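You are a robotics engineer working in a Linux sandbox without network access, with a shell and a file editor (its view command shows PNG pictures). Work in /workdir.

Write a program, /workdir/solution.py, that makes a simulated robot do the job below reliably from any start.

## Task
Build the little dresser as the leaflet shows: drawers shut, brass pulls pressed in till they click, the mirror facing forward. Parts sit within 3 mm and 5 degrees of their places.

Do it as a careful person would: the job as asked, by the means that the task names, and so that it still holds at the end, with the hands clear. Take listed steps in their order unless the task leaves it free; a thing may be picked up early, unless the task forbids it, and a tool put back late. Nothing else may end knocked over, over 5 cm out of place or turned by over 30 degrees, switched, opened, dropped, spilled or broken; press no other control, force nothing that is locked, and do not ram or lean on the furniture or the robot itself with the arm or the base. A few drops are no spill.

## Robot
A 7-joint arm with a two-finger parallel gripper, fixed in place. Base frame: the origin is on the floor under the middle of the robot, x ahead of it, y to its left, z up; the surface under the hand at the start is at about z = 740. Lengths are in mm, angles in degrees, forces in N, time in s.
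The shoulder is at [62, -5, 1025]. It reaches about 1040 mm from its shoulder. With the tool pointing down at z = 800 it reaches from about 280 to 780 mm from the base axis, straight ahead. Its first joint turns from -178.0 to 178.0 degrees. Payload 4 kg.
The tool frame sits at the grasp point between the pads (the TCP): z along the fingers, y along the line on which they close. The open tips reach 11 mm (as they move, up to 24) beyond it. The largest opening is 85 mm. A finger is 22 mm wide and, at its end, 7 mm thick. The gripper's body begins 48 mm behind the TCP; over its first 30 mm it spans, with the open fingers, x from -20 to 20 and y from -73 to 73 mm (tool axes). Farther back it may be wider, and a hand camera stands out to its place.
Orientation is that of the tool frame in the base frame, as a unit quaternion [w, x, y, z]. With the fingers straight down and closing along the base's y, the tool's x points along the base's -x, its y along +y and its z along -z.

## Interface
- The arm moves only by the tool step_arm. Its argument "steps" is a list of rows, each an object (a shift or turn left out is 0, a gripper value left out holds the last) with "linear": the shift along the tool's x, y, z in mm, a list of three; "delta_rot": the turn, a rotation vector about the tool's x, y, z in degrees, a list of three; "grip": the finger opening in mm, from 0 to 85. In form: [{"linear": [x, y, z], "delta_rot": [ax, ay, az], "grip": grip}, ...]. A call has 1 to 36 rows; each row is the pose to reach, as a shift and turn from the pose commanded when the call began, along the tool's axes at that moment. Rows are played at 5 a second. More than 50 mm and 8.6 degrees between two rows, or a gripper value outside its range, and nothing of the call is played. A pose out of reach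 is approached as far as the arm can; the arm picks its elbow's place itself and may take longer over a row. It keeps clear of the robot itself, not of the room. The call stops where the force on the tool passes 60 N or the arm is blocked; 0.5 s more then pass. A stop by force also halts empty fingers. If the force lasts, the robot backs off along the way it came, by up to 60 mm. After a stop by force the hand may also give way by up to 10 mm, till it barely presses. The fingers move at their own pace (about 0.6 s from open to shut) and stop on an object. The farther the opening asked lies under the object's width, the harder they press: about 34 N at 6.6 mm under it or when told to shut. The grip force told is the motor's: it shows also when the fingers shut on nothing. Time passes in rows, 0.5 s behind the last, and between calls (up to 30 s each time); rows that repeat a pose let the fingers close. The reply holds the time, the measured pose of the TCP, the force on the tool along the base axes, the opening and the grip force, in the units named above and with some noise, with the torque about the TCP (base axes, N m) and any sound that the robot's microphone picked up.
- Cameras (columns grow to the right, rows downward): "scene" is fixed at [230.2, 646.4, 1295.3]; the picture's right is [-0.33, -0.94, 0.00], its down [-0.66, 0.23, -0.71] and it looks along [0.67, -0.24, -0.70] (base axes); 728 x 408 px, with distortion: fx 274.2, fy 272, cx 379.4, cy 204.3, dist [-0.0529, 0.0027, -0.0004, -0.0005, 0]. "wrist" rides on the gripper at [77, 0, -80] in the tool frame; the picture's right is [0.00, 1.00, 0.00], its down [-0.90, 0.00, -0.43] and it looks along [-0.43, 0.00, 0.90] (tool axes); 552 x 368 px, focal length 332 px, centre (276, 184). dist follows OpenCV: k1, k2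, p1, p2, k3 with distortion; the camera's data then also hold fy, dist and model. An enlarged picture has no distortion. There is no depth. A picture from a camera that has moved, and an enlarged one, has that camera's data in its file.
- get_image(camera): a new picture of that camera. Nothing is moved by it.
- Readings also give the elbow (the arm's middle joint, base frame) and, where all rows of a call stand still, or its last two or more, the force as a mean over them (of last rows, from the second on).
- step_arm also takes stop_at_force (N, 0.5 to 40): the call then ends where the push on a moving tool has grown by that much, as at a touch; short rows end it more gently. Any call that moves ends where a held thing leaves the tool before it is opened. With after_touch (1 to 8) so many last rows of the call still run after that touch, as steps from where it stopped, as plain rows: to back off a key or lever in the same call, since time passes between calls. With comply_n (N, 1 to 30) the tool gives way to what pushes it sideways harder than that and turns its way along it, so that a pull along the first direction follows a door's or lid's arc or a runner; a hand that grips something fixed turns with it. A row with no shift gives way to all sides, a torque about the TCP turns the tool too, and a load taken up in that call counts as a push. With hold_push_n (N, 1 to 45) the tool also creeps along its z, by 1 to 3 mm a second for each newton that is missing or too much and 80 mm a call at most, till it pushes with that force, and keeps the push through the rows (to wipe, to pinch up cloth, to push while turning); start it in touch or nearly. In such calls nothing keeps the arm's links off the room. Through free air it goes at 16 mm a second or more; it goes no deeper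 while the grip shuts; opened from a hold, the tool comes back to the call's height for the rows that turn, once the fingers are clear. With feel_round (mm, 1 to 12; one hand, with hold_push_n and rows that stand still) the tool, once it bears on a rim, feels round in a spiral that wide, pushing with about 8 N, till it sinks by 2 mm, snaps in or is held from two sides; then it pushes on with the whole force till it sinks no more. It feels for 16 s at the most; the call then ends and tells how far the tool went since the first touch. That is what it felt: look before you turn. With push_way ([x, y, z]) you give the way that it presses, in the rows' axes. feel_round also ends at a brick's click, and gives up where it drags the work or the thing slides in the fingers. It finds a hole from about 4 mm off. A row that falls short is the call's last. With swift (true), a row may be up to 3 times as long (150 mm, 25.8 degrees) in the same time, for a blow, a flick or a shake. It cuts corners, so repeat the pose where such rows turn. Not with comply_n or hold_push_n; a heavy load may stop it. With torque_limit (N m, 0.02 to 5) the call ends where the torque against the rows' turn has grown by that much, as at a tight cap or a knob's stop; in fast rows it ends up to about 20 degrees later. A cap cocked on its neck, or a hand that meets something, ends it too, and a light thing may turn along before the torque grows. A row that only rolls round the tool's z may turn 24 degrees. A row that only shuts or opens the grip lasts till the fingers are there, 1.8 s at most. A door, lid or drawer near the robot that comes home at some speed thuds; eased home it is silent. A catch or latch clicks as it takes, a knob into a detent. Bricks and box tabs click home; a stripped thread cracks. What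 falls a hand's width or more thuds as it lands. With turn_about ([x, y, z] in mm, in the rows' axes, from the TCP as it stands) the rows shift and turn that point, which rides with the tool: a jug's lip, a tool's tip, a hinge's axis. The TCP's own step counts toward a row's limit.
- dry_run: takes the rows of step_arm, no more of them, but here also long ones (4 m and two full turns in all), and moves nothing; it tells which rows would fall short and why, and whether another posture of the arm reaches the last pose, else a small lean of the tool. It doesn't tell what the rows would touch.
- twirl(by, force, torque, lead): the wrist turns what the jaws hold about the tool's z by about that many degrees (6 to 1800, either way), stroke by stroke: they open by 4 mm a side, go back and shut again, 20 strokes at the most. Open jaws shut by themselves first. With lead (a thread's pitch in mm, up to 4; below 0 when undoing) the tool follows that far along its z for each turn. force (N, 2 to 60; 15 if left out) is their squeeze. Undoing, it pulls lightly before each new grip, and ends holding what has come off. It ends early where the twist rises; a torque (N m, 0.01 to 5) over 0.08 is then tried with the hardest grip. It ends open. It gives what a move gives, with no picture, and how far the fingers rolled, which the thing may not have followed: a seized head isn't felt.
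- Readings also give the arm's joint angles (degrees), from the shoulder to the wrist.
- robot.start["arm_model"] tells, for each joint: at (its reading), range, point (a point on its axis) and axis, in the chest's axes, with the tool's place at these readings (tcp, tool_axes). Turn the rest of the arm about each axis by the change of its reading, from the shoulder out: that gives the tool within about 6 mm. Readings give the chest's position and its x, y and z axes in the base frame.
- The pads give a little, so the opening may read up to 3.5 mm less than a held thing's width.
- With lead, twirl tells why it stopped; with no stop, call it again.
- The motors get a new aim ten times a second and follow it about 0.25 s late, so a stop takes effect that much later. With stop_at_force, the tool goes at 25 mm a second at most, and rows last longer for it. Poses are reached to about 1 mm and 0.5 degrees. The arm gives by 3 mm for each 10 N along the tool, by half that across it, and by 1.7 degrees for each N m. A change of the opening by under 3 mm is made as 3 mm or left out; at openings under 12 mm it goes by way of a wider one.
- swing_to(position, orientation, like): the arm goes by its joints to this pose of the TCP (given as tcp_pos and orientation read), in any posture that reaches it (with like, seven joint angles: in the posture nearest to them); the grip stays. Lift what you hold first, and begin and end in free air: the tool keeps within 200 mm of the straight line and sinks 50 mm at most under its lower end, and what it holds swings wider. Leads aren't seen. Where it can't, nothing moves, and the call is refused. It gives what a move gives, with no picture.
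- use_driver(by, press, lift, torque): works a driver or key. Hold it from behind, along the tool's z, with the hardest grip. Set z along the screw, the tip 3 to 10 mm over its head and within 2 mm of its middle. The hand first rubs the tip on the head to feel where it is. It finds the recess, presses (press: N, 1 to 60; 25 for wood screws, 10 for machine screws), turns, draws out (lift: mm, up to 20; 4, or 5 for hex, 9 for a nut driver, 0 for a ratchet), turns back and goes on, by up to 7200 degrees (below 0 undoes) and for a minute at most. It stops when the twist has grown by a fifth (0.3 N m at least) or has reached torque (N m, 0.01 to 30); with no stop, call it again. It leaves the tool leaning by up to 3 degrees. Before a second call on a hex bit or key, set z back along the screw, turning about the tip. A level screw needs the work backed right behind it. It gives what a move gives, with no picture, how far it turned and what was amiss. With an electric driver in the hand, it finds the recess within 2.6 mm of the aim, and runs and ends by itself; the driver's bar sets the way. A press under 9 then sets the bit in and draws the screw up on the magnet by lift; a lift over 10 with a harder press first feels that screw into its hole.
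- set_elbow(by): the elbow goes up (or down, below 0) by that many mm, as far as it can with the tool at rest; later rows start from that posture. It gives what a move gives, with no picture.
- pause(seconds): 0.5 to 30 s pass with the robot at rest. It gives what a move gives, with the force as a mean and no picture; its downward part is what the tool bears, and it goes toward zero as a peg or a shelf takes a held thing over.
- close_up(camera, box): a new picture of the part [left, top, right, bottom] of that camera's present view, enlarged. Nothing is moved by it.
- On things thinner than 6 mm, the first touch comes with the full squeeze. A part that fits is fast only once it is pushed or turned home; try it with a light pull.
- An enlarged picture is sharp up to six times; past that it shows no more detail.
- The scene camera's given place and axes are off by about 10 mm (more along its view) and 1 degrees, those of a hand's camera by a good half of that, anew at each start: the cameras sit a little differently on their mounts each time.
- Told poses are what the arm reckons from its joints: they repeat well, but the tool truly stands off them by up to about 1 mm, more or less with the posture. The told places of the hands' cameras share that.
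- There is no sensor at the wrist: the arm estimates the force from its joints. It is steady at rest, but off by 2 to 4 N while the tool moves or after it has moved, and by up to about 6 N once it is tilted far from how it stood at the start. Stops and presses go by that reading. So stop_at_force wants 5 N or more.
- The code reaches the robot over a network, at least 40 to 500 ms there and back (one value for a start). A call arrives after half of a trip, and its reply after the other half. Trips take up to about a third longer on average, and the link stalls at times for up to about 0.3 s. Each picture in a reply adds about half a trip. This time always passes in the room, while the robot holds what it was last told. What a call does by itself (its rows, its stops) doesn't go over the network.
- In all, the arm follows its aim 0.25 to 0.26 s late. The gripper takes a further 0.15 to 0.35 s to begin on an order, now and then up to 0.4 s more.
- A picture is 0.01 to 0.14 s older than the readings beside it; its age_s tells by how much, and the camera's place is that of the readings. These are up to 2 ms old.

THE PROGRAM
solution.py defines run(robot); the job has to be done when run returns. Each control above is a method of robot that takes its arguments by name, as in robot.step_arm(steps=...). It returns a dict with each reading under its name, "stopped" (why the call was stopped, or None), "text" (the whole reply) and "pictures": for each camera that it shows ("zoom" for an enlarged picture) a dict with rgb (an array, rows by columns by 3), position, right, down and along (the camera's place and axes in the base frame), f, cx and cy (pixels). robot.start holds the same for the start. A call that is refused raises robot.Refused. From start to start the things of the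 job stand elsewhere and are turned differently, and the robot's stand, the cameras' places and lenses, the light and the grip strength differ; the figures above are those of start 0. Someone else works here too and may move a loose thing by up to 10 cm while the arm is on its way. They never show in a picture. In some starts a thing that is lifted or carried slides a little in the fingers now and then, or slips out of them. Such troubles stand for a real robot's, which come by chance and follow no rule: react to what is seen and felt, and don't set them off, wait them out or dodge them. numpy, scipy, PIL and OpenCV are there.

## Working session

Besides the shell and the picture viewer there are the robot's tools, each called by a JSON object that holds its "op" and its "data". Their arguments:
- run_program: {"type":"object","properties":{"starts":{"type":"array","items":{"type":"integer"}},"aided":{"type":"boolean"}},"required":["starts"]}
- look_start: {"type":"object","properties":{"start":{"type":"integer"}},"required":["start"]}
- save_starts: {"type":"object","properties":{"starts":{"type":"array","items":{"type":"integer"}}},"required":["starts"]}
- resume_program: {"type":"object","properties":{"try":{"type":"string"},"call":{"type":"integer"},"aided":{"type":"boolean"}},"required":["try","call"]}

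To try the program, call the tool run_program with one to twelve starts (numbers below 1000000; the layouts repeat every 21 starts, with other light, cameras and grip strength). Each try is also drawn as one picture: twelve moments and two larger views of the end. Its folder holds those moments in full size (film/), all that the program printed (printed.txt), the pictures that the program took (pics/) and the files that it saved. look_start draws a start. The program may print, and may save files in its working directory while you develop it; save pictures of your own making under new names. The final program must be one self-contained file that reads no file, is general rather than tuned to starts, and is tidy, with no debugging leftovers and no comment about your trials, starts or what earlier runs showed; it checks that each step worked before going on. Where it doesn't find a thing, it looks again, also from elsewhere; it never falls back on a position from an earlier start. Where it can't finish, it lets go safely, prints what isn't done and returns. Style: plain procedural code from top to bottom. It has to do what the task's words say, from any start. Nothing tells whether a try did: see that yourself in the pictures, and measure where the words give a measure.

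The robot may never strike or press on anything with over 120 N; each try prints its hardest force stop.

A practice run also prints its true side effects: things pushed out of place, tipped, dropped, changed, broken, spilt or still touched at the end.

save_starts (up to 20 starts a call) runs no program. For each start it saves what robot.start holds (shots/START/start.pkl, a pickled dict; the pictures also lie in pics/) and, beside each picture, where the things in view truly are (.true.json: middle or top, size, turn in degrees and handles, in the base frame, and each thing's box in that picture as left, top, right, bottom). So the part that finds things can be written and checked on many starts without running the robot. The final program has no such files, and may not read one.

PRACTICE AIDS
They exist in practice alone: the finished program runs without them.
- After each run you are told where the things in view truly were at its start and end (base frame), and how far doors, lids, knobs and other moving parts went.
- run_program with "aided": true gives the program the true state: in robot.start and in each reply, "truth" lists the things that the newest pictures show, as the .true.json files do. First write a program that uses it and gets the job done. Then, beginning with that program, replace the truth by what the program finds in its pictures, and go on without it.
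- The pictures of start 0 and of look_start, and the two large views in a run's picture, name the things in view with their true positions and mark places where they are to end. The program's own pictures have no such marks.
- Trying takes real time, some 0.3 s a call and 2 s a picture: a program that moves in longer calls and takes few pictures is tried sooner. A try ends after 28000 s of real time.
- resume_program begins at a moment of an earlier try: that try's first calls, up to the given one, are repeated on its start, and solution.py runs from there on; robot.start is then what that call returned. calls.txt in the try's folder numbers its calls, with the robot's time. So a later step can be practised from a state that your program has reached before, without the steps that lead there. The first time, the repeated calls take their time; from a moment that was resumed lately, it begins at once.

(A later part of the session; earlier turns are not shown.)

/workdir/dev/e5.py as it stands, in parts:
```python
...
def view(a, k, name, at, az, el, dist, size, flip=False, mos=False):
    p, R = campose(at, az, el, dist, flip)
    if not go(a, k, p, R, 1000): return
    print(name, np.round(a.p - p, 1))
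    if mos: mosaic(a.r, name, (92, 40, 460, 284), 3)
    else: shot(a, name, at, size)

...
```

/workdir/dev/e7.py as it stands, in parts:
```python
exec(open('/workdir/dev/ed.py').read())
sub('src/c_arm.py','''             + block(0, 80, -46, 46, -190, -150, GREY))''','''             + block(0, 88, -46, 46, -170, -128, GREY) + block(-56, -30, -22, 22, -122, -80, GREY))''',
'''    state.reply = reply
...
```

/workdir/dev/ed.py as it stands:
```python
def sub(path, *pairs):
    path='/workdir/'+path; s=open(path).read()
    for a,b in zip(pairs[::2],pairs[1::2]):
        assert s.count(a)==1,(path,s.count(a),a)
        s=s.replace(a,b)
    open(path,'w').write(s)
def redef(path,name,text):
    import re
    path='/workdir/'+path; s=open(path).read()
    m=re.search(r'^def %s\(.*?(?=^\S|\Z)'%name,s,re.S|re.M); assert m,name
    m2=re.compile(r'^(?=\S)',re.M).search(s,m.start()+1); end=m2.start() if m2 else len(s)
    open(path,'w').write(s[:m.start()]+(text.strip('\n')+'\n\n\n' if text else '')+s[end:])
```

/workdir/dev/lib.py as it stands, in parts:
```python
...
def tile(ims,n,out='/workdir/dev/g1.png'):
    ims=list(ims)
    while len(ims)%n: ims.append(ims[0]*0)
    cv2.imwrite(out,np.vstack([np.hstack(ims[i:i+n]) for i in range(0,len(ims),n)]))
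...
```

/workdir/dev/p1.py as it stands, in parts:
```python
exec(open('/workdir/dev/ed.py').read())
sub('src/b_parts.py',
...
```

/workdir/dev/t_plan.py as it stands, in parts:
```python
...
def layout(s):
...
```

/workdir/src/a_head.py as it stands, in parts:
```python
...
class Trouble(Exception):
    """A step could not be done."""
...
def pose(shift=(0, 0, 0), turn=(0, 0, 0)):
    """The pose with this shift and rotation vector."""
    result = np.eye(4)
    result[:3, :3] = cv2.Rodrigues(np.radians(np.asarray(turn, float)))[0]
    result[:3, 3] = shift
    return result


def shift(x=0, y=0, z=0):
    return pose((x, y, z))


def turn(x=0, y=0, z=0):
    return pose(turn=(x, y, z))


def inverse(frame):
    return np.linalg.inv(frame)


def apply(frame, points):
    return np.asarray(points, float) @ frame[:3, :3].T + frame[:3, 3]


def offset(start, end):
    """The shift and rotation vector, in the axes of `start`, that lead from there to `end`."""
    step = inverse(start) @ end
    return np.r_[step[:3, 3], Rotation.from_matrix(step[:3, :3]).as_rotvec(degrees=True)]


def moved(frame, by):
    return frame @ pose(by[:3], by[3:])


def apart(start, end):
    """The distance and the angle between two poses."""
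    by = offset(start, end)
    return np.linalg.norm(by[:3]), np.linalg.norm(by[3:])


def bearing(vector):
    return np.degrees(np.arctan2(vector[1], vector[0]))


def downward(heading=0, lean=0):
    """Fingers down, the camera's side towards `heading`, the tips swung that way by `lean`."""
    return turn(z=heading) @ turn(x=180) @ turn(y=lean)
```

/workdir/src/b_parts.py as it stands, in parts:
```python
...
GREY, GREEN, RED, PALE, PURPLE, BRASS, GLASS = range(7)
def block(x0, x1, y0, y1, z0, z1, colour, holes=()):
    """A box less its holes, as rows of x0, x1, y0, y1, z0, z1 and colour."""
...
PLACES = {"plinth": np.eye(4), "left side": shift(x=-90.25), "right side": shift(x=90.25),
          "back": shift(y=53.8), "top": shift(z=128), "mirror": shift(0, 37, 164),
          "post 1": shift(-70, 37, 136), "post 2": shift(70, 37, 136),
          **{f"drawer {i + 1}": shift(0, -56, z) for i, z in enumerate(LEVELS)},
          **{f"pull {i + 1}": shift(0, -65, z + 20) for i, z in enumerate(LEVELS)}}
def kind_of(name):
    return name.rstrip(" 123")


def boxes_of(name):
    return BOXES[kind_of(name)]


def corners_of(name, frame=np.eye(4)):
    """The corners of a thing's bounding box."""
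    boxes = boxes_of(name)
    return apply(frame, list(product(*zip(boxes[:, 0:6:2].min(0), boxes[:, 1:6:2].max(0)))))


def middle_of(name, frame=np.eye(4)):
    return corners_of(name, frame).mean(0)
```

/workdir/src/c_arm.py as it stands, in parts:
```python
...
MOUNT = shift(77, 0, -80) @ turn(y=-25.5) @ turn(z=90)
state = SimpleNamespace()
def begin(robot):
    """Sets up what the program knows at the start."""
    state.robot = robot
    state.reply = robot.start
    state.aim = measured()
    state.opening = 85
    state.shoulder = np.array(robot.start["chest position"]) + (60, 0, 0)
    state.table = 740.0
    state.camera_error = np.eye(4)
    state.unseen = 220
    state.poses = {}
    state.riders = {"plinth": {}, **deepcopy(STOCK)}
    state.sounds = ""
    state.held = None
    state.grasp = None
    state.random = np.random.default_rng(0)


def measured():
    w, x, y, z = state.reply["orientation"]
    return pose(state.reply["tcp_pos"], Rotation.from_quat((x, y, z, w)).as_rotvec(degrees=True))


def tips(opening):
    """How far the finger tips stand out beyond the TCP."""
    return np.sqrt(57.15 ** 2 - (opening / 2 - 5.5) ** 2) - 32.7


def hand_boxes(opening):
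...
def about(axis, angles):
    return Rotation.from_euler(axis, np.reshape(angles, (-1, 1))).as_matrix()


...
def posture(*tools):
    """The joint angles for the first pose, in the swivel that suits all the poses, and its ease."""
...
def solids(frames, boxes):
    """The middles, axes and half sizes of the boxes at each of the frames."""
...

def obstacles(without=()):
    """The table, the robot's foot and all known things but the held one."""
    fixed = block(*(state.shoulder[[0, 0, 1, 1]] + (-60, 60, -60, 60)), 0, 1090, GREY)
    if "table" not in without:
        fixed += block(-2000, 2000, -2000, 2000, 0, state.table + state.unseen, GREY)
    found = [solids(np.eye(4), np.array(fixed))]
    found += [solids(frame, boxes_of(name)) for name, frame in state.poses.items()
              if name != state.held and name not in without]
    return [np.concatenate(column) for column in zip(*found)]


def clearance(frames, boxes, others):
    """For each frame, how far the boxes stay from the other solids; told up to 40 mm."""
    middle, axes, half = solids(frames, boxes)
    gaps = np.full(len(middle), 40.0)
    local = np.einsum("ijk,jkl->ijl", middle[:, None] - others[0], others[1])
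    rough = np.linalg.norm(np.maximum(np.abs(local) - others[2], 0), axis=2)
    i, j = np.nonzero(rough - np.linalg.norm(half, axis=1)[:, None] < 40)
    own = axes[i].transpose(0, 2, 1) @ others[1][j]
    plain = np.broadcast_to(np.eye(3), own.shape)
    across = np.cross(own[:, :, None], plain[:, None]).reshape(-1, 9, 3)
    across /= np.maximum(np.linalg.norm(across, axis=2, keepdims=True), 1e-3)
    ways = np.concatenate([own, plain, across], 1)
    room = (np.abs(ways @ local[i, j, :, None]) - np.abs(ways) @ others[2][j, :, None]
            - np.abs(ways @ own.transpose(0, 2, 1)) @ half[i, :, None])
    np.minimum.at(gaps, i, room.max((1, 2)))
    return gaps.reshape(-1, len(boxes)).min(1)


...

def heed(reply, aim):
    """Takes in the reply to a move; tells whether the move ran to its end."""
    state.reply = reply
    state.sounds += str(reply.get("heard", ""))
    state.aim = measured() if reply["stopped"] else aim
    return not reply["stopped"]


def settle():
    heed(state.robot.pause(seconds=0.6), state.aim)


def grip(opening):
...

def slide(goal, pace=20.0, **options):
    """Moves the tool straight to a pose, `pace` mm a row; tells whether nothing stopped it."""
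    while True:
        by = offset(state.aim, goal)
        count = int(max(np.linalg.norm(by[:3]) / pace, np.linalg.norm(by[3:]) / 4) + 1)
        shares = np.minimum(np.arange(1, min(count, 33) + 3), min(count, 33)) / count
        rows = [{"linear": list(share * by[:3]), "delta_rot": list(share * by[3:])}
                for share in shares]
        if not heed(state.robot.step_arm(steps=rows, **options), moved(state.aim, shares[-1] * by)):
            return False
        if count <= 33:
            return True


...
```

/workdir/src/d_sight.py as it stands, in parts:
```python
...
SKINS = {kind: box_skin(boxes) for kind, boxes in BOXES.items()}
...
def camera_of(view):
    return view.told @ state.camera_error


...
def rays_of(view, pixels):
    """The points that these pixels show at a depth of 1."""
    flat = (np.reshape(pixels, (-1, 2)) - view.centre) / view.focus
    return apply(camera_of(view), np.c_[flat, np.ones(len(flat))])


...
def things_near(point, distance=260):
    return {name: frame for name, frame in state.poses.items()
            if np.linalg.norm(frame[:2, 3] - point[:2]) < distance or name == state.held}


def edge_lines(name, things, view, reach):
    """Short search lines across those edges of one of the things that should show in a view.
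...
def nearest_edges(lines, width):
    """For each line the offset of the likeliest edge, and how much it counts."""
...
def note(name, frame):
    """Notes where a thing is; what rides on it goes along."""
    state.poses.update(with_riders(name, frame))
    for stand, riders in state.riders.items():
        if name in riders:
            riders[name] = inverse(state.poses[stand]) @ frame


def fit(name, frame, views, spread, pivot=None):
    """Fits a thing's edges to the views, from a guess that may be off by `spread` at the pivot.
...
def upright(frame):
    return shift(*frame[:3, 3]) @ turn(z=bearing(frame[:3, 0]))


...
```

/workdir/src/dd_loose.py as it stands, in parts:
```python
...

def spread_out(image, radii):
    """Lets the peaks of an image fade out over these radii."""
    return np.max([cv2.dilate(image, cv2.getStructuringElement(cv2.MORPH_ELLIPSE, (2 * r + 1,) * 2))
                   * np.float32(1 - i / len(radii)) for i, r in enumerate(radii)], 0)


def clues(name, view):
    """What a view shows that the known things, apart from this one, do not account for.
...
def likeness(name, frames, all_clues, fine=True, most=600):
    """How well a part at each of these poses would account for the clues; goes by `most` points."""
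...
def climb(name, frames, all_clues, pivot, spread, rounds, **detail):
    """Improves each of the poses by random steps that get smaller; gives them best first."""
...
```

```bash
cd /workdir && cat > dev/p2.py <<'EOF'
exec(open('/workdir/dev/ed.py').read())
redef('src/dd_loose.py','slid','''
def proof(name, frame, view):
    """How well the edges of a part show at this pose; a short edge counts nearly like a long one."""
    lines = edge_lines(name, {**things_near(frame[:3, 3]), name: frame}, view, 5)
    if not lines or not len(lines.seen):
        return 0
    gap, worth = nearest_edges(lines, 1.5)
    noise = np.hypot(0.65, 0.33 * view.focus / lines.seen[:, 2])
    found = np.minimum(worth / np.where(lines.border, 0.35, 0.15), 1) * np.exp(-0.5 * (gap / noise) ** 2)
    _, edge, counts = np.unique(lines.edge, return_inverse=True, return_counts=True)
    return np.sum(np.where(lines.border, found - 0.55, found / 2 - 0.2) / np.sqrt(counts[edge]))


def guesses(name, clue, count):
    """Random poses in which a fallen part could lie where a view shows its colours."""
    size = np.ptp(corners_of(name), axis=0)
    own = np.maximum(clue.colours[..., np.unique(SKINS[kind_of(name)][2])].max(2), 0)
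    weight = cv2.GaussianBlur(own, (0, 0), np.median(size) / 10 + 1).ravel().astype(float) ** 2 + 1e-4
    spots = state.random.choice(len(weight), count, p=weight / weight.sum())
    eye = camera_of(clue.view)[:3, 3]
    rays = rays_of(clue.view, np.column_stack(np.unravel_index(spots, own.shape)[::-1])) - eye
    ground = np.maximum(eye[2] + rays[:, 2] * clue.depth.ravel()[spots], state.table)

    chance = np.abs(QUARTER_TURNS[:, 2, :3]) @ (1 / size)
    faces = QUARTER_TURNS[state.random.choice(24, count, p=chance / chance.sum()), :3, :3]
    tilts = state.random.normal(size=(count, 3)) * state.random.choice((0, 10, 25), (count, 1))
    frames = np.tile(np.eye(4), (count, 1, 1))
    frames[:, :3, :3] = (about("z", state.random.uniform(0, 2 * np.pi, count))
                         @ Rotation.from_rotvec(tilts, degrees=True).as_matrix() @ faces)
    height = ground + np.abs(frames[:, 2, :3]) @ size / 2 + state.random.choice((0, 0, 20), count)
    frames[:, :3, 3] = eye + rays * ((height - eye[2]) / np.minimum(rays[:, 2], -0.1))[:, None]
    return frames @ shift(*-middle_of(name))


def locate(name, views, guess=None):
    """The pose in which the views best show a part, however it lies, or None if none convinces."""
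    all_clues = [clues(name, view) for view in views]
    pivot = shift(*middle_of(name))
    size = np.linalg.norm(np.ptp(corners_of(name), axis=0))
    others = obstacles(without=[name, "table"])

    def best_of(frames, count, **detail):
        return frames[np.argsort(-likeness(name, frames, all_clues, **detail))[:count]]

    def spread(share):
        return share * np.repeat((size, 90), 3)

    frames = np.concatenate([best_of(guesses(name, clue, 5000), 15, fine=False, most=100)
                             for clue in all_clues])
    if guess is not None:
        frames = np.concatenate([frames, guess[None]])
    frames = climb(name, frames, all_clues, pivot, spread(0.1), 12, fine=False, most=150)
    # A part looks much the same when it is turned over.
    frames = (frames[:6:2, None] @ pivot @ QUARTER_TURNS @ inverse(pivot)).reshape(-1, 4, 4)
    frames = best_of(frames, 72 if size < 30 else 30, fine=False)
    frames = climb(name, frames, all_clues, pivot, spread(0.05), 10, fine=False, most=250)
    frames = climb(name, frames[:12], all_clues, pivot, spread(0.02), 10)
    if size > 30:
        frames = np.array([fit(name, frame, views, (2, 2, 2, 1.5, 1.5, 1.5), frame @ pivot)[0]
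                           for frame in frames[:8]])
    merits = likeness(name, frames, all_clues, most=2000) / len(views)
    sunk = np.maximum(-clearance(frames, boxes_of(name), others),
                      [state.table - apply(frame, SKINS[kind_of(name)][0])[:, 2].min() for frame in frames])
    best = np.argmax(merits * (1 - 0.02 * np.maximum(sunk - 2, 0)))
    return frames[best], merits[best] / (size * views[0].focus / np.linalg.norm(
        frames[best][:3, 3] - views[0].told[:3, 3])), sunk[best]
''')
sub('src/dd_loose.py','''def spread_out(''','''QUARTER_TURNS = np.array([turn(*by) for by in Rotation.create_group("O").as_rotvec(degrees=True)])


def spread_out(''')
sub('src/c_arm.py','''    state.sounds = ""
    state.held = None
    state.grasp = None
''','''    state.stances = {name: np.eye(4) for name in PLACES}
    state.lost = {}
    state.sounds = ""
    state.held = None
''',
'''    state.aim = measured() if reply["stopped"] else aim
    return not reply["stopped"]
''','''    state.aim = measured() if reply["stopped"] else aim
    if state.held and (reply["gripper_width"] < state.hold.width - 4.5
                       or "left the tool" in str(reply["stopped"])):
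        name, state.held = state.held, None
        lose(name, state.aim @ state.grasp)
        raise Trouble(f"the {name} slipped out of the fingers")
    return not reply["stopped"]
''',
'''def heed(reply, aim):''','''def lose(name, frame):
    """Notes that a part is missing, and where it last was."""
    state.lost[name] = middle_of(name, frame)
    for table in (state.poses, state.stances, *state.riders.values()):
        table.pop(name, None)


def heed(reply, aim):''',
'''def slide(goal, pace=20.0, **options):''','''def follow(tools, **options):
    """Moves the tool through these poses, one a row; tells whether nothing stopped it."""
    for first in range(0, len(tools), 33):
        batch = list(tools[first:first + 33])
        steps = [offset(state.aim, tool) for tool in batch + 2 * batch[-1:]]
        rows = [{"linear": list(by[:3]), "delta_rot": list(by[3:])} for by in steps]
        if not heed(state.robot.step_arm(steps=rows, **options), batch[-1]):
            return False
    return True


def slide(goal, pace=20.0, **options):''')
redef('src/c_arm.py','slide','''
def slide(goal, pace=20.0, **options):
    """Moves the tool straight to a pose, `pace` mm a row; tells whether nothing stopped it."""
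    by = offset(state.aim, goal)
    count = int(max(np.linalg.norm(by[:3]) / pace, np.linalg.norm(by[3:]) / 4) + 1)
    return follow([moved(state.aim, by * (i + 1) / count) for i in range(count)], **options)


def creep(goal, force, pace=2.0):
    """Moves straight and slowly till the tool is there or meets this force; tells what is left."""
    slide(goal, pace, stop_at_force=force)
    return apart(measured(), goal)[0]
''')
EOF
python3 dev/p2.py
cat > src/f_plan.py <<'EOF'
# ---------------------------------------------------------------- holds

HOVER = 75


def hold_of(tool, width, opening, cost):
    """The tool's pose in a part's frame, how thick the part is there, and the hold's drawbacks."""
    return SimpleNamespace(tool=tool, width=width, opening=opening, cost=cost)


def top_holds(width, opening, spot, heading, alongs, leans, foot=None):
    """Holds from above, from either end of a part.

    The camera should see the part's near `foot`: how far out and how high that is, and how far
    out the camera has to be for it.
    """
    found = []
    for end, along, lean in product((0, 180), alongs, leans):
        tool = shift(x=along, z=spot[2]) @ downward(0, lean)
        cost = 0.08 * abs(along) + 0.12 * abs(lean)
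        if foot:
            camera = tool @ MOUNT
            _, down, ahead = apply(inverse(camera), (foot[0], 0, foot[1]))
            cost += min(max(foot[2] - camera[0, 3], 0)
                        + 2 * max(-np.degrees(down / ahead) - 27, 0), 20)
        found.append(hold_of(shift(*spot[:2]) @ turn(z=heading + end) @ tool, width, opening, cost))
    return found


def pull_holds():
    """Holds on a pull's head in which the pads end just behind the pin and just over the table."""
    found = []
    for lean in (20, 24, 28, 32):
        tool = downward(-90, -lean)
        fore, rear = apply(tool, [(-11, 0, tips(16)), (11, 0, tips(16))])
        found.append(hold_of(shift(y=-1.2 - fore[1], z=-7 - rear[2]) @ tool, 16, 26, 0.4 * lean - 8))
    return found


def handling(holds, lift, hosts, looks, way=(0, 0, 1), turns=((0, 0, 0),)):
    """How a part is put in.

    It comes free of its stand after `lift`.  `hosts` tells which parts take it in, and at which
    of its points.  It goes home against `way`, with a look at each of the distances in `looks`,
    the last just before it enters.  It sits the same after each of the `turns`.
    """
    return SimpleNamespace(holds=holds, lift=lift, hosts=hosts, looks=looks, way=np.array(way),
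                           turns=[turn(*by) for by in turns])


LEANS = range(-40, 41, 5)
EITHER_WAY = ((0, 0, 0), (0, 0, 180))
SIDE = handling(top_holds(10, 26, (0, 4, 128), 90, range(-20, 31, 10), LEANS, (60, 0, 78)),
                14, {"plinth": (0, 0, 0)}, (50, 19))
HANDLING = {
    "left side": SIDE, "right side": SIDE,
    "back": handling(top_holds(6, 34, (0, 0, 120), 0, range(20, 61, 10), LEANS, (89.5, 0, 107)),
                     14, {"left side": (-89.5, 0, 128), "right side": (89.5, 0, 128)}, (168, 133),
                     turns=EITHER_WAY),
    "drawer": handling(top_holds(9, 25, (0, -4.5, 35), 0, range(-20, 21, 10), LEANS[3:-3], (80, 32, 0)),
                       40, {"left side": (-85, 0, 16), "right side": (85, 0, 16)}, (109, 109), (0, -1, 0)),
    "top": handling(top_holds(22, 40, (0, 0, 46), 0, (0,), (0,)),
                    20, {"left side": (-90, 0, 4), "right side": (90, 0, 4)}, (42, 12)),
    "pull": handling(pull_holds(), 10, {"drawer": (0, 0, 0)}, (30, 12), (0, -1, 0),
                     [(0, roll, 0) for roll in (0, -20, 20, -40, 40)]),
    "post": handling(top_holds(12, 26, (0, 0, 92), 90, (0,), LEANS, (7.5, 0, 30)),
                     12, {"top": (0, 0, 12)}, (48, 17), turns=EITHER_WAY),
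    "mirror": handling(top_holds(8, 30, (0, 0, 100), 0, range(0, 46, 9), LEANS, (66, 0, 84)),
                       14, {"post 1": (-70, 0, 70), "post 2": (70, 0, 70)}, (104, 75, 19)),
}


def side_pinches(inward):
    return [(-5, 5, -56, 64, 0, 133, 0), (-5, 5, -38, 38, 128, 133, 1),
            (*sorted((5 * inward, 12 * inward)), -53.5, 47, 37, 84, 2)]


# Where else the fingers can pinch a part: boxes, each with the axis along which they close.
PINCHES = {
    "left side": side_pinches(1), "right side": side_pinches(-1),
    "back": [(-89.5, 89.5, -3, 3, 0, 127, 1)],
    "drawer": [(-93.7, 93.7, -9, 0, 0, 40, 1), (-78, 78, 97, 103, 4, 32, 1),
               (-84, -78, 0, 97, 4, 32, 0), (78, 84, 0, 97, 4, 32, 0)],
    "top": [(-40, 40, -11, 11, 20, 34, 1), (-105.8, 105.8, -69, 69, 0, 20, 2)],
    "pull": [(-8, 8, -13, -1, -2, 2, 0), (-2.5, 2.5, -14, 8, -2.5, 2.5, 1)],
    "post": [(-6, 6, -6, 6, 35, 83, 0), (-6, 6, -6, 6, 35, 80, 1)],
    "mirror": [(-61, 61, -4, 4, 0, 100, 1), (-79, -61, -3, 3, 56, 68, 2), (61, 79, -3, 3, 56, 68, 2)],
}


def hand_corners(opening):
    return np.concatenate([list(product(*box[:6].reshape(3, 2))) for box in hand_boxes(opening)])


def pinches(name, frame):
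    """All sorts of holds by which the fingers could take a part as it lies."""
    own = solids(np.eye(4), boxes_of(name))
    found = []
    for *box, axis in PINCHES[kind_of(name)]:
        low, high = np.reshape(box, (3, 2)).T
        width = high[axis] - low[axis]
        opening = min(width + 14, 85)
        site = pose((low + high) / 2, ((0, 0, 90), (0, 0, 0), (90, 0, 0))[axis])
        half = np.abs((high - low) @ site[:3, :3]) / 2
        face = (np.arange(1500)[:, None] * (0.7549, 0, 0.5698) % 1 * 2 - 1) * half * (1, 0, 1)
        corners = hand_corners(width)
        for angle, flip in product(range(0, 360, 8), (0, 180)):
            base = site @ turn(y=angle) @ turn(z=flip)
            if (frame @ base)[2, 2] > -0.2:
                continue
            x, _, z = apply(inverse(base) @ site, face).T
            weight = apply(inverse(base), middle_of(name))[::2]
            lowest = apply(frame @ base, corners)[:, 2].min() - state.table
            options = []
            for side, depth in product(np.linspace(x.min() - 7, x.max() + 7, 15), (4, 6, 9, 13, 18, 24)):
                strip = np.abs(x - side) < 11
                tip = z[strip].min() + depth if strip.any() else -999
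                covered = strip & (z < tip) & (z > tip - 34)
                area = 4 * half[0] * half[2] * covered.mean()
                step = np.array([side, 0, tip - tips(width)])
                if area > 15 and lowest + (frame @ base)[2, :3] @ step > 0.8:
                    patch = np.array([x[covered].mean(), z[covered].mean()])
                    rim = min(11 - abs(patch[0] - side), tip - patch[1])
                    options.append(hold_of(base @ shift(*step), width, opening, 150 / area + 12 / rim
                                           + 0.7 * np.linalg.norm(patch - weight) / np.sqrt(area)))
            if options:
                tools = np.array([hold.tool for hold in options])
                free = np.minimum(clearance(tools, hand_boxes(opening), own),
                                  clearance(tools, hand_boxes(width + 3), own)) > 0.3
                found += sorted((hold for hold, ok in zip(options, free) if ok),
                                key=lambda hold: hold.cost)[:9:2]
    return found


# ---------------------------------------------------------------- places

STEPS = ("right side", "left side", "back", "drawer 1", "drawer 2", "drawer 3", "top",
         "pull 1", "pull 2", "pull 3", "post 1", "post 2", "mirror")

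SLOTS = [pose((x, 0, 6), (0, 0, yaw)) for x in (96, 32, -32, -96) for yaw in (0, 180)]
HOLES = [pose((x, 0, 4), (0, 0, yaw)) for x in (-25, 25) for yaw in (0, 90, 180, 270)]
SIDE_RESTS = ("rack", SLOTS, [(turn(), 0), (turn(x=-90), 25), (turn(x=180), 45)])

# Where a part can be set down, and how it can be turned there, with the cost of that.
RESTS = {
    "left side": SIDE_RESTS, "right side": SIDE_RESTS,
    "back": ("rack", SLOTS, [(turn(z=90) @ turn(y=by), 25 * (by % 180 > 0)) for by in (0, 90, 180, 270)]),
    "mirror": ("rack", SLOTS, [(turn(z=90) @ turn(y=by), cost)
                               for by, cost in ((0, 0), (72.2, 25), (-72.2, 25), (180, 45))]),
    "post": ("post holder", HOLES, [(turn(), 0)]),
    "drawer": (None, None, [(turn(), 0), *((turn(y=90 * side) @ turn(z=-5.4 * side), 40) for side in (-1, 1))]),
    "top": (None, None, [(turn(), 0)]),
    "pull": (None, None, [(turn(y=roll), 0) for roll in (0, 90, 180, 270)]),
}


def stand_of(name):
    """The thing that the part waits in or sits on, or else the part itself."""
    return next((stand for stand, riders in state.riders.items() if name in riders), name)


def move_to_stand(name, stand, frame):
    """Notes that a part has left the stand that it was in, and where it is now."""
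    state.riders.get(stand_of(name), {}).pop(name, None)
    if stand:
        state.riders[stand][name] = None
    note(name, frame)


def straightened(name):
    """A part's pose between the fingers: one that leans a little in its stand stands up."""
    stance = state.stances.get(name)
    return state.poses[name] if stance is None else upright(state.poses[name] @ inverse(stance)) @ stance


def tidied(name, frame):
    """Of the poses in which a back or a pull looks just the same, the most upright one."""
    middle = shift(*middle_of(name) * (1, 0, 1))
    step = {"back": 180, "pull": 0.5}.get(kind_of(name), 360)
    return max((frame @ middle @ turn(y=by) @ inverse(middle) for by in np.arange(0, 360, step)),
               key=lambda same: same[2, 2])


def hosts_of(name):
    hosts = HANDLING[kind_of(name)].hosts
    return {name.replace("pull", host) if host == "drawer" else host: at for host, at in hosts.items()}


def place_of(name):
    """Where a part belongs, going by where the parts that take it in truly stand."""
    place = upright(state.poses["plinth"]) @ PLACES[name]
    points = np.array([apply(inverse(place) @ state.poses[host] @ inverse(PLACES[host]) @ PLACES[name], at)
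                       for host, at in hosts_of(name).items()])
    miss = (points - list(hosts_of(name).values())).mean(0)
    miss[2] = state.table + 22 + PLACES[name][2, 3] - place[2, 3] if "pull" in name else miss[2]
    return place @ pose(miss, (0, 0, bearing(points[-1] - points[0])))


def on_way_in(name, out):
    """The part's pose `out` mm before its place; a drawer floats midway between its runners."""
    return place_of(name) @ shift(*(out * HANDLING[kind_of(name)].way + (0, 0, 2.2 * ("drawer" in name))))


def lane_of(name):
    """The part's poses on its way in, from the first look on; a drawer comes down into its lane."""
    frames = [on_way_in(name, out) for out in np.linspace(HANDLING[kind_of(name)].looks[0], 0, 5)]
    return np.array([shift(z=60) @ frames[0]] * ("drawer" in name) + frames)


def free_spots(name, stance):
    """Some roomy places on the table, not far from a part, where it can stand in this way."""
    hull = cv2.convexHull(np.float32(state.outline))
    low, high = state.outline.min(0), state.outline.max(0)
    frames = np.array([pose((x, y, state.table), (0, 0, yaw)) for x, y, yaw in product(
        np.arange(low[0], high[0], 35), np.arange(low[1], high[1], 35), range(0, 360, 30))])
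    frames = frames[[all(cv2.pointPolygonTest(hull, tuple(corner[:2]), True) > 0
                         for corner in corners_of(name, frame @ stance)) for frame in frames]]
    others = obstacles(without=[name, "table"])
    if "drawer 3" not in state.riders["plinth"]:
        lane = upright(state.poses["plinth"]) @ shift(y=-120)
        others = [np.concatenate(pair) for pair in zip(others, solids(lane, np.array(
            block(-105, 105, -65, 65, -20, 100, GREY))))]
    around = np.array([[*np.ravel(corners_of(name, stance)[[0, -1]].T), 0]])
    around[0, :6] = np.ravel([corners_of(name, stance).min(0) - 40, corners_of(name, stance).max(0) + 40], "F")
    room = clearance(frames, around, others) + 40
    worth = room - np.linalg.norm(frames[:, :3, 3] - middle_of(name, state.poses[name]), axis=1) / 15
    worth[room < 12] = -np.inf
    chosen = []
    while len(chosen) < 90 and worth.max() > -np.inf:
        distance = np.linalg.norm(frames[:, :3, 3] - frames[worth.argmax(), :3, 3], axis=1)
        chosen += list(frames[(distance == 0) & (worth > -np.inf)])
        worth[distance < 80] = -np.inf
    return chosen


def rests_of(name):
    """The places where a part can be set down, in groups by how it is turned there."""
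    stand, sockets, turns = RESTS[kind_of(name)]
    others = obstacles(without=[name])
    groups, spots = [], None
    for rotation, cost in turns:
        points = np.concatenate([apply(rotation, list(product(*box[:6].reshape(3, 2))))
                                 for box in boxes_of(name)])
        stance = shift(0, -middle_of(name, rotation)[1], -points[:, 2].min()) @ rotation
        if stand:
            spots = [upright(state.poses[stand]) @ socket for socket in sockets]
            room = clearance(shift(z=3) @ spots @ stance, boxes_of(name), others)
        else:
            spots = spots if spots and not cost else free_spots(name, stance)
            room = np.full(len(spots), 3)
        groups.append([SimpleNamespace(stand=stand, stance=stance, frame=spot @ stance,
                                       cost=cost + 2 * max(2 - gap, 0), upright=not cost)
                       for spot, gap in zip(spots, room) if gap > 0.3])
    return [group for group in groups if group]


# ---------------------------------------------------------------- planning

HOPELESS = -90


def picking(name, frame, hold):
    """The tool's poses above a part, on it, and with the part lifted."""
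    tool = frame @ hold.tool
    return [tool @ shift(z=-HOVER), tool, shift(z=HANDLING[kind_of(name)].lift + 20) @ tool]


def merit_of(tools, hold, others):
    """How easily and how clear of the other things the hand gets to these poses; 0 at best."""
    ease = posture(*tools)[1]
    if ease < 1:
        return ease - 200
    room = min(clearance(np.array(tools), hand_boxes(hold.opening), others).min(),
               clearance(tools[1], hand_boxes(hold.width), others)[0])
    return min(ease, 12) - 12 + 2 * (min(room, 5) - 5) - 200 * (room < 0.3)


def ways_in(name, source):
    """The holds and turns with which a part can be put into its place, best first."""
    how = HANDLING[kind_of(name)]
    others, own = obstacles(without=[source, *in_the_way(name)]), solids(np.eye(4), boxes_of(name))
    lane = lane_of(name)
    found = []
    for hold, spin in product(how.holds, how.turns):
        tools = lane @ spin @ hold.tool
        if clearance(hold.tool, hand_boxes(0)[-1:], own)[0] > 3:
            merit = merit_of([*tools, tools[-1] @ shift(z=-HOVER)], hold, others)
            found.append(SimpleNamespace(merit=merit - hold.cost - 6 * abs(spin[0, 2]), hold=hold, spin=spin))
    return sorted(found, key=lambda way: -way.merit)


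def straight_plan(name, frame, ways, others):
    """The best way to take a part from this pose straight to its place."""
    best = SimpleNamespace(merit=-999)
    for way in ways:
        if way.merit < max(best.merit, HOPELESS):
            break
        merit = way.merit + merit_of(picking(name, frame, way.hold), way.hold, others)
        if merit > best.merit:
            best = SimpleNamespace(merit=merit, hold=way.hold, spin=way.spin, rest=None)
    return best


def detour(name, ways=None, hold=None):
    """The best way to set a part down so that it can then be taken in one of these ways.

    With a hold, the part is in the fingers already.
    """
    frame = state.poses[name] if hold else straightened(name)
    others = obstacles(without=[name])
    holds = [hold] if hold else pinches(name, frame) + ([] if "pull" in name else HANDLING[kind_of(name)].holds)
    pairs = []
    for rests in rests_of(name):
        if not rests[0].upright and np.allclose(rests[0].stance, state.stances.get(name, 0)):
            continue
        for rest in rests:
            rest.merit = -rest.cost
            if ways:
                rest.merit += straight_plan(name, tidied(name, rest.frame), ways, others).merit if (
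                    rest.upright) else ways[0].merit
        rests.sort(key=lambda rest: -rest.merit)
        for one in holds:
            leans = np.degrees(np.arccos([-(place @ one.tool)[2, 2] * 0.999 for place in (frame, rests[0].frame)]))
            if leans.max() < 88:
                pairs.append((one.cost + (leans ** 2).sum() / 700, one, rests))
    best = SimpleNamespace(merit=HOPELESS - 60)
    for cost, one, rests in sorted(pairs, key=lambda pair: pair[0] - pair[2][0].merit):
        merit = -cost - 10
        if merit + rests[0].merit > best.merit and not hold:
            merit += merit_of(picking(name, frame, one), one, others)
        for rest in rests:
            if merit + rest.merit <= best.merit:
                break
            total = merit + rest.merit + merit_of(picking(name, rest.frame, one), one, others)
            if total > best.merit:
                best = SimpleNamespace(merit=total, hold=one, rest=rest)
    return best if hasattr(best, "hold") else SimpleNamespace(merit=-999)


def lane_gaps(name):
    """How far each of the things that stand free is from a part on its way in."""
    lane, built = lane_of(name), ["plinth", *state.riders["plinth"]]
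    return {other: clearance(lane, boxes_of(name), solids(frame, boxes_of(other))).min()
            for other, frame in state.poses.items() if other not in built and other != state.held}


def in_the_way(name):
    """The loose parts that have to be set aside before this one can go in."""
    return [other for other, gap in lane_gaps(name).items()
            if gap < 6 and other in STEPS and stand_of(other) == other]


def like_parts(name):
    return [part for part in STEPS if kind_of(part) == kind_of(name) and stand_of(part) != "plinth"]


def give_name(name, source):
    """Swaps the names of two like parts."""
    for table in (state.poses, state.stances, *state.riders.values()):
        table.update({b: table.pop(a) for a, b in {name: source, source: name}.items() if a in table})


def plan(name):
    """Which part to move next on the way to having this one in its place, and how."""
    blocking = in_the_way(name)
    sources = like_parts(name)
    sources = ([part for part in sources if part in blocking]
               or [part for part in sources if part not in state.stances] or sources)
    for other in blocking:
        if other != sources[0]:
            return other, detour(other)
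    ways = ways_in(name, sources[0])
    plans = [(part, straight_plan(part, straightened(part), ways, obstacles(without=[part])))
             for part in sources]
    if max(one.merit for _, one in plans) < ways[0].merit - 20:
        for part in sources:
            plans.append((part, detour(part, ways)))
            if plans[-1][1].merit > ways[0].merit - 35:
                break
    source, best = max(plans, key=lambda entry: entry[1].merit)
    give_name(name, source)
    return name, best


def choose_front():
    """The plinth is the same from both sides: makes that one the front which suits the arm."""
    poses, riders = state.poses, state.riders
    merits = {}
    for flip in (0, 180):
        state.poses, state.riders = deepcopy((poses, riders))
        note("plinth", poses["plinth"] @ turn(z=flip))
        merits[flip] = 0
        for name in STEPS:
            ways, blocking = ways_in(name, name), in_the_way(name)
            gap = min(gap for other, gap in lane_gaps(name).items() if other not in blocking)
            merits[flip] += min(gap - 8, 0) - 200 * (gap < 2) + max(
                ways[0].merit - 20, straight_plan(name, straightened(name), ways, obstacles([name])).merit)
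            merits[flip] -= 15 * (name == "drawer 1") * max(len(blocking) - any("drawer" in b for b in blocking), 0)
            move_to_stand(name, "plinth", place_of(name))
    state.poses, state.riders = poses, riders
    note("plinth", poses["plinth"] @ turn(z=max(merits, key=merits.get)))
    return merits
EOF
cat > dev/t_plan.py.new <<'EOF'
if __name__=='__main__':
  for s in map(int,sys.argv[1:]):
    layout(s); t=time.time()
    state.outline=np.concatenate([corners_of(n,f)[:,:2] for n,f in state.poses.items()])
    m=choose_front(); t1=time.time()-t
    P=state.poses['plinth']; out=[]
    for name in STEPS:
        for k in range(4):
            part,p=plan(name)
            if p.merit<-900: out.append(f"{part}:NONE"); move_to_stand(name,'plinth',place_of(name)); break
            if p.rest:
                out.append(f"[{part[0]}{part[-1]}{p.merit:.0f}]"); move_to_stand(part,p.rest.stand,tidied(part,p.rest.frame)); state.stances[part]=p.rest.stance@inverse(p.rest.frame)@state.poses[part]
            else:
                out.append(f"{name[0]}{name[-1]}{p.merit:.0f}"); move_to_stand(name,'plinth',place_of(name)); break
    print(s,{k:round(v) for k,v in m.items()},' '.join(out),f'{t1:.0f}s {time.time()-t-t1:.0f}s',flush=True)
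EOF
python3 - <<'EOF'
s=open('/workdir/dev/t_plan.py').read().split("if __name__")[0]
open('/workdir/dev/t_plan.py','w').write(s+open('/workdir/dev/t_plan.py.new').read())
EOF
export OMP_NUM_THREADS=1 OPENBLAS_NUM_THREADS=1; python3 dev/t_plan.py 0 1 2 > /tmp/a.txt 2>&1 & python3 dev/t_plan.py 3 8 9; wait; cat /tmp/a.txt
```

```text
3 {0: -130, 180: -125} re-1 le-1 bk-4 [d2-11] [d2-11] [d2-11] [d2-11] d2-1 d3-1 tp0 [d1-11] [d1-11] [d1-11] [d1-11] p2-217 p3-217 p1-2 p2-2 mr-5 6s 62s
8 {0: -106, 180: -101} re-1 le-1 bk-2 d1-15 d2-1 d3-2 tp0 p1-220 p2-217 p3-217 p1-1 p2-1 mr-1 6s 62s
9 {0: -114, 180: -103} re-1 le-1 bk-2 d1-9 d2-1 d3-1 tp0 p1-253 p2-292 p3-297 p1-2 p2-2 mr-1 6s 57s
0 {0: -120, 180: -138} re-1 le-1 bk-6 d1-9 d2-1 d3-7 tp0 p1-222 p2-217 p3-238 p10 p20 mr-8 6s 44s
1 {0: -119, 180: -110} re-1 le-1 bk-2 d1-9 d2-1 d3-1 tp0 p1-227 p2-217 p3-217 p1-2 p2-2 mr-1 6s 43s
2 {0: -132, 180: -126} re-1 le-2 bk-4 [d2-11] [d2-11] [d2-11] [d2-11] d2-1 d3-1 tp0 [d1-11] [d1-11] [d1-11] [d1-11] p2-224 p3-276 p1-2 p2-2 mr-5 6s 69s
```

```bash
cd /workdir && export OMP_NUM_THREADS=1 OPENBLAS_NUM_THREADS=1; cat > dev/t2.py <<'EOF'
exec(open('/workdir/dev/t_plan.py').read().split("if __name__")[0])
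layout(3); state.outline=np.concatenate([corners_of(n,f)[:,:2] for n,f in state.poses.items()])
print({n:f[:3,3] for n,f in state.poses.items() if 'drawer' in n or 'top' in n or 'pull' in n}); print(state.poses['drawer 1'])
choose_front()
for name in STEPS[:3]: move_to_stand(name,'plinth',place_of(name))
print(lane_gaps('drawer 1')); part,p=plan('drawer 1'); print(part,offset(state.poses['plinth'],p.rest.frame))
for name in STEPS[3:7]: move_to_stand(name,'plinth',place_of(name))
t=time.time(); H=pinches('pull 1',straightened('pull 1')); print(len(H),time.time()-t)
o=obstacles(['pull 1']); print(sorted([(round(merit_of(picking('pull 1',straightened('pull 1'),h),h,o)),round(h.cost),h.width) for h in H])[::-1][:20])
t=time.time(); G=rests_of('pull 1'); print([len(g) for g in G],time.time()-t)
w=ways_in('pull 1','pull 1'); print([round(x.merit) for x in w]); print([round(straight_plan('pull 1',r.frame,w,o).merit) for r in G[0]][:24])
EOF
python3 dev/t2.py
```

```text
{'drawer 1': array([326.35, 142.19, 740.  ]), 'drawer 2': array([457.63, 264.95, 740.  ]), 'drawer 3': array([595.5, 108.7, 740. ]), 'top': array([ 63., 507., 740.]), 'pull holder': array([562.94, 457.65, 740.  ]), 'pull 1': array([538.24, 489.26, 755.  ]), 'pull 2': array([565.16, 459.67, 755.  ]), 'pull 3': array([592.08, 430.09, 755.  ])}
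[[  0.72   0.69   0.   326.35]
 [ -0.69   0.72   0.   142.19]
 [  0.     0.     1.   740.  ]
 [  0.     0.     0.     1.  ]]
{'rack': np.float64(40.0), 'mirror': np.float64(40.0), 'drawer 1': np.float64(0.0), 'drawer 2': np.float64(3.4926636827022577), 'drawer 3': np.float64(40.0), 'top': np.float64(40.0), 'post holder': np.float64(40.0), 'post 1': np.float64(40.0), 'post 2': np.float64(40.0), 'pull holder': np.float64(40.0), 'pull 1': np.float64(40.0), 'pull 2': np.float64(40.0), 'pull 3': np.float64(40.0)}
drawer 2 [ 139.36 -237.96  -21.      0.      0.    -34.  ]
300 0.44605374336242676
[(-200, 7, np.int64(16)), (-200, 6, np.int64(16)), (-200, 6, np.int64(16)), (-200, 5, np.int64(16)), (-200, 5, np.int64(16)), (-202, 8, np.float64(22.0)), (-204, 7, np.float64(22.0)), (-205, 8, np.float64(22.0)), (-206, 8, np.float64(22.0)), (-206, 8, np.float64(22.0)), (-207, 8, np.float64(22.0)), (-209, 7, np.float64(22.0)), (-209, 7, np.float64(22.0)), (-210, 8, np.float64(22.0)), (-210, 8, np.float64(22.0)), (-210, 8, np.float64(22.0)), (-210, 8, np.float64(22.0)), (-210, 8, np.float64(22.0)), (-210, 8, np.float64(22.0)), (-210, 8, np.float64(22.0))]
[96, 96, 96, 96] 0.24783754348754883
[-10, -12, -12, -14, -14, -14, -16, -21, -21, -210, -212, -217, -223, -225, -226, -226, -227, -228, -231, -240]
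[-18, -18, -18, -231, -239, -242, -237, -226, -18, -22, -281, -279, -18, -18, -18, -22, -226, -226, -20, -18, -262, -307, -284, -242]
```

```bash
cd /workdir && export OMP_NUM_THREADS=1 OPENBLAS_NUM_THREADS=1; cat > dev/p2.py <<'EOF'
exec(open('/workdir/dev/ed.py').read())
sub('src/c_arm.py','''    across /= np.maximum(np.linalg.norm(across, axis=2, keepdims=True), 1e-3)
''','''    across[np.linalg.norm(across, axis=2) < 1e-3] = (0, 0, 1)
    across /= np.linalg.norm(across, axis=2, keepdims=True)
''',
'''def obstacles(without=()):''','''def joined(*many):
    """Several sets of solids as one."""
    return [np.concatenate(column) for column in zip(*many)]


def obstacles(without=()):''',
'''    found = [solids(np.eye(4), np.array(fixed))]
    found += [solids(frame, boxes_of(name)) for name, frame in state.poses.items()
              if name != state.held and name not in without]
    return [np.concatenate(column) for column in zip(*found)]
''','''    return joined(solids(np.eye(4), np.array(fixed)),
                  *(solids(frame, boxes_of(name)) for name, frame in state.poses.items()
                    if name != state.held and name not in without))
''')
sub('src/f_plan.py','''    own = solids(np.eye(4), boxes_of(name))
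    found = []
    for *box, axis''','''    around = joined(solids(frame, boxes_of(name)), obstacles(without=[name]))
    found = []
    for *box, axis''',
'''                tools = np.array([hold.tool for hold in options])
                free = np.minimum(clearance(tools, hand_boxes(opening), own),
                                  clearance(tools, hand_boxes(width + 3), own)) > 0.3
                found += sorted((hold for hold, ok in zip(options, free) if ok),
                                key=lambda hold: hold.cost)[:9:2]
''','''                tools = np.array([frame @ hold.tool for hold in options])
                gaps = np.minimum(*(clearance(tools, hand_boxes(by), around) for by in (opening, width + 4)))
                for hold, gap in zip(options, gaps):
                    hold.cost += 3 * max(1.5 - gap, 0)
                found += sorted((hold for hold, gap in zip(options, gaps) if gap > 0.4),
                                key=lambda hold: hold.cost)[:7:2]
''',
'''        others = [np.concatenate(pair) for pair in zip(others, solids(lane, np.array(
            block(-105, 105, -65, 65, -20, 100, GREY))))]
    around = np.array([[*np.ravel(corners_of(name, stance)[[0, -1]].T), 0]])
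    around[0, :6] = np.ravel([corners_of(name, stance).min(0) - 40, corners_of(name, stance).max(0) + 40], "F")
    room = clearance(frames, around, others) + 40
''','''        others = joined(others, solids(lane, np.array(block(-100, 100, -60, 60, -20, 100, GREY))))
    corners = corners_of(name, stance)
    room = clearance(frames, np.c_[corners.min(0) - 40, corners.max(0) + 40].reshape(1, 6), others) + 40
''',
'''(-8, 8, -13, -1, -2, 2, 0)''','''(-8, 8, -13, -1, -1.6, 1.6, 0)''')
EOF
python3 dev/p2.py;  python3 dev/t_plan.py 0 1 2 > /tmp/a.txt 2>&1 & python3 dev/t_plan.py 3 8 9; wait; cat /tmp/a.txt
```

```text
3 {0: -130, 180: -125} re-1 le-1 bk-4 [d2-11] d1-9 d2-1 d3-1 tp0 [p1-50] p1-18 [p2-47] p2-15 [p3-47] p3-15 p1-2 p2-2 mr-5 6s 64s
8 {0: -106, 180: -101} re-1 le-1 bk-2 d1-15 d2-1 d3-2 tp0 [p1-50] p1-18 [p2-47] p2-15 [p3-47] p3-15 p1-1 p2-1 mr-1 6s 67s
9 {0: -114, 180: -103} re-1 le-1 bk-2 d1-9 d2-1 d3-1 tp0 [p1-50] p1-18 [p2-47] p2-15 [p3-50] p3-15 p1-2 p2-2 mr-1 6s 61s
0 {0: -120, 180: -138} re-1 le-1 bk-6 d1-9 d2-1 d3-7 tp0 [p1-52] p1-20 [p2-47] p2-15 [p3-47] p3-16 p10 p20 mr-8 6s 53s
1 {0: -119, 180: -110} re-1 le-1 bk-2 d1-9 d2-1 d3-1 tp0 [p1-56] p1-25 [p2-47] p2-15 [p3-47] p3-15 p1-2 p2-2 mr-1 6s 47s
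2 {0: -132, 180: -126} re-1 le-2 bk-4 [d2-11] d1-9 d2-1 d3-1 tp0 [p1-50] p1-18 [p2-47] p2-15 [p3-47] p3-15 p1-2 p2-2 mr-5 6s 67s
```

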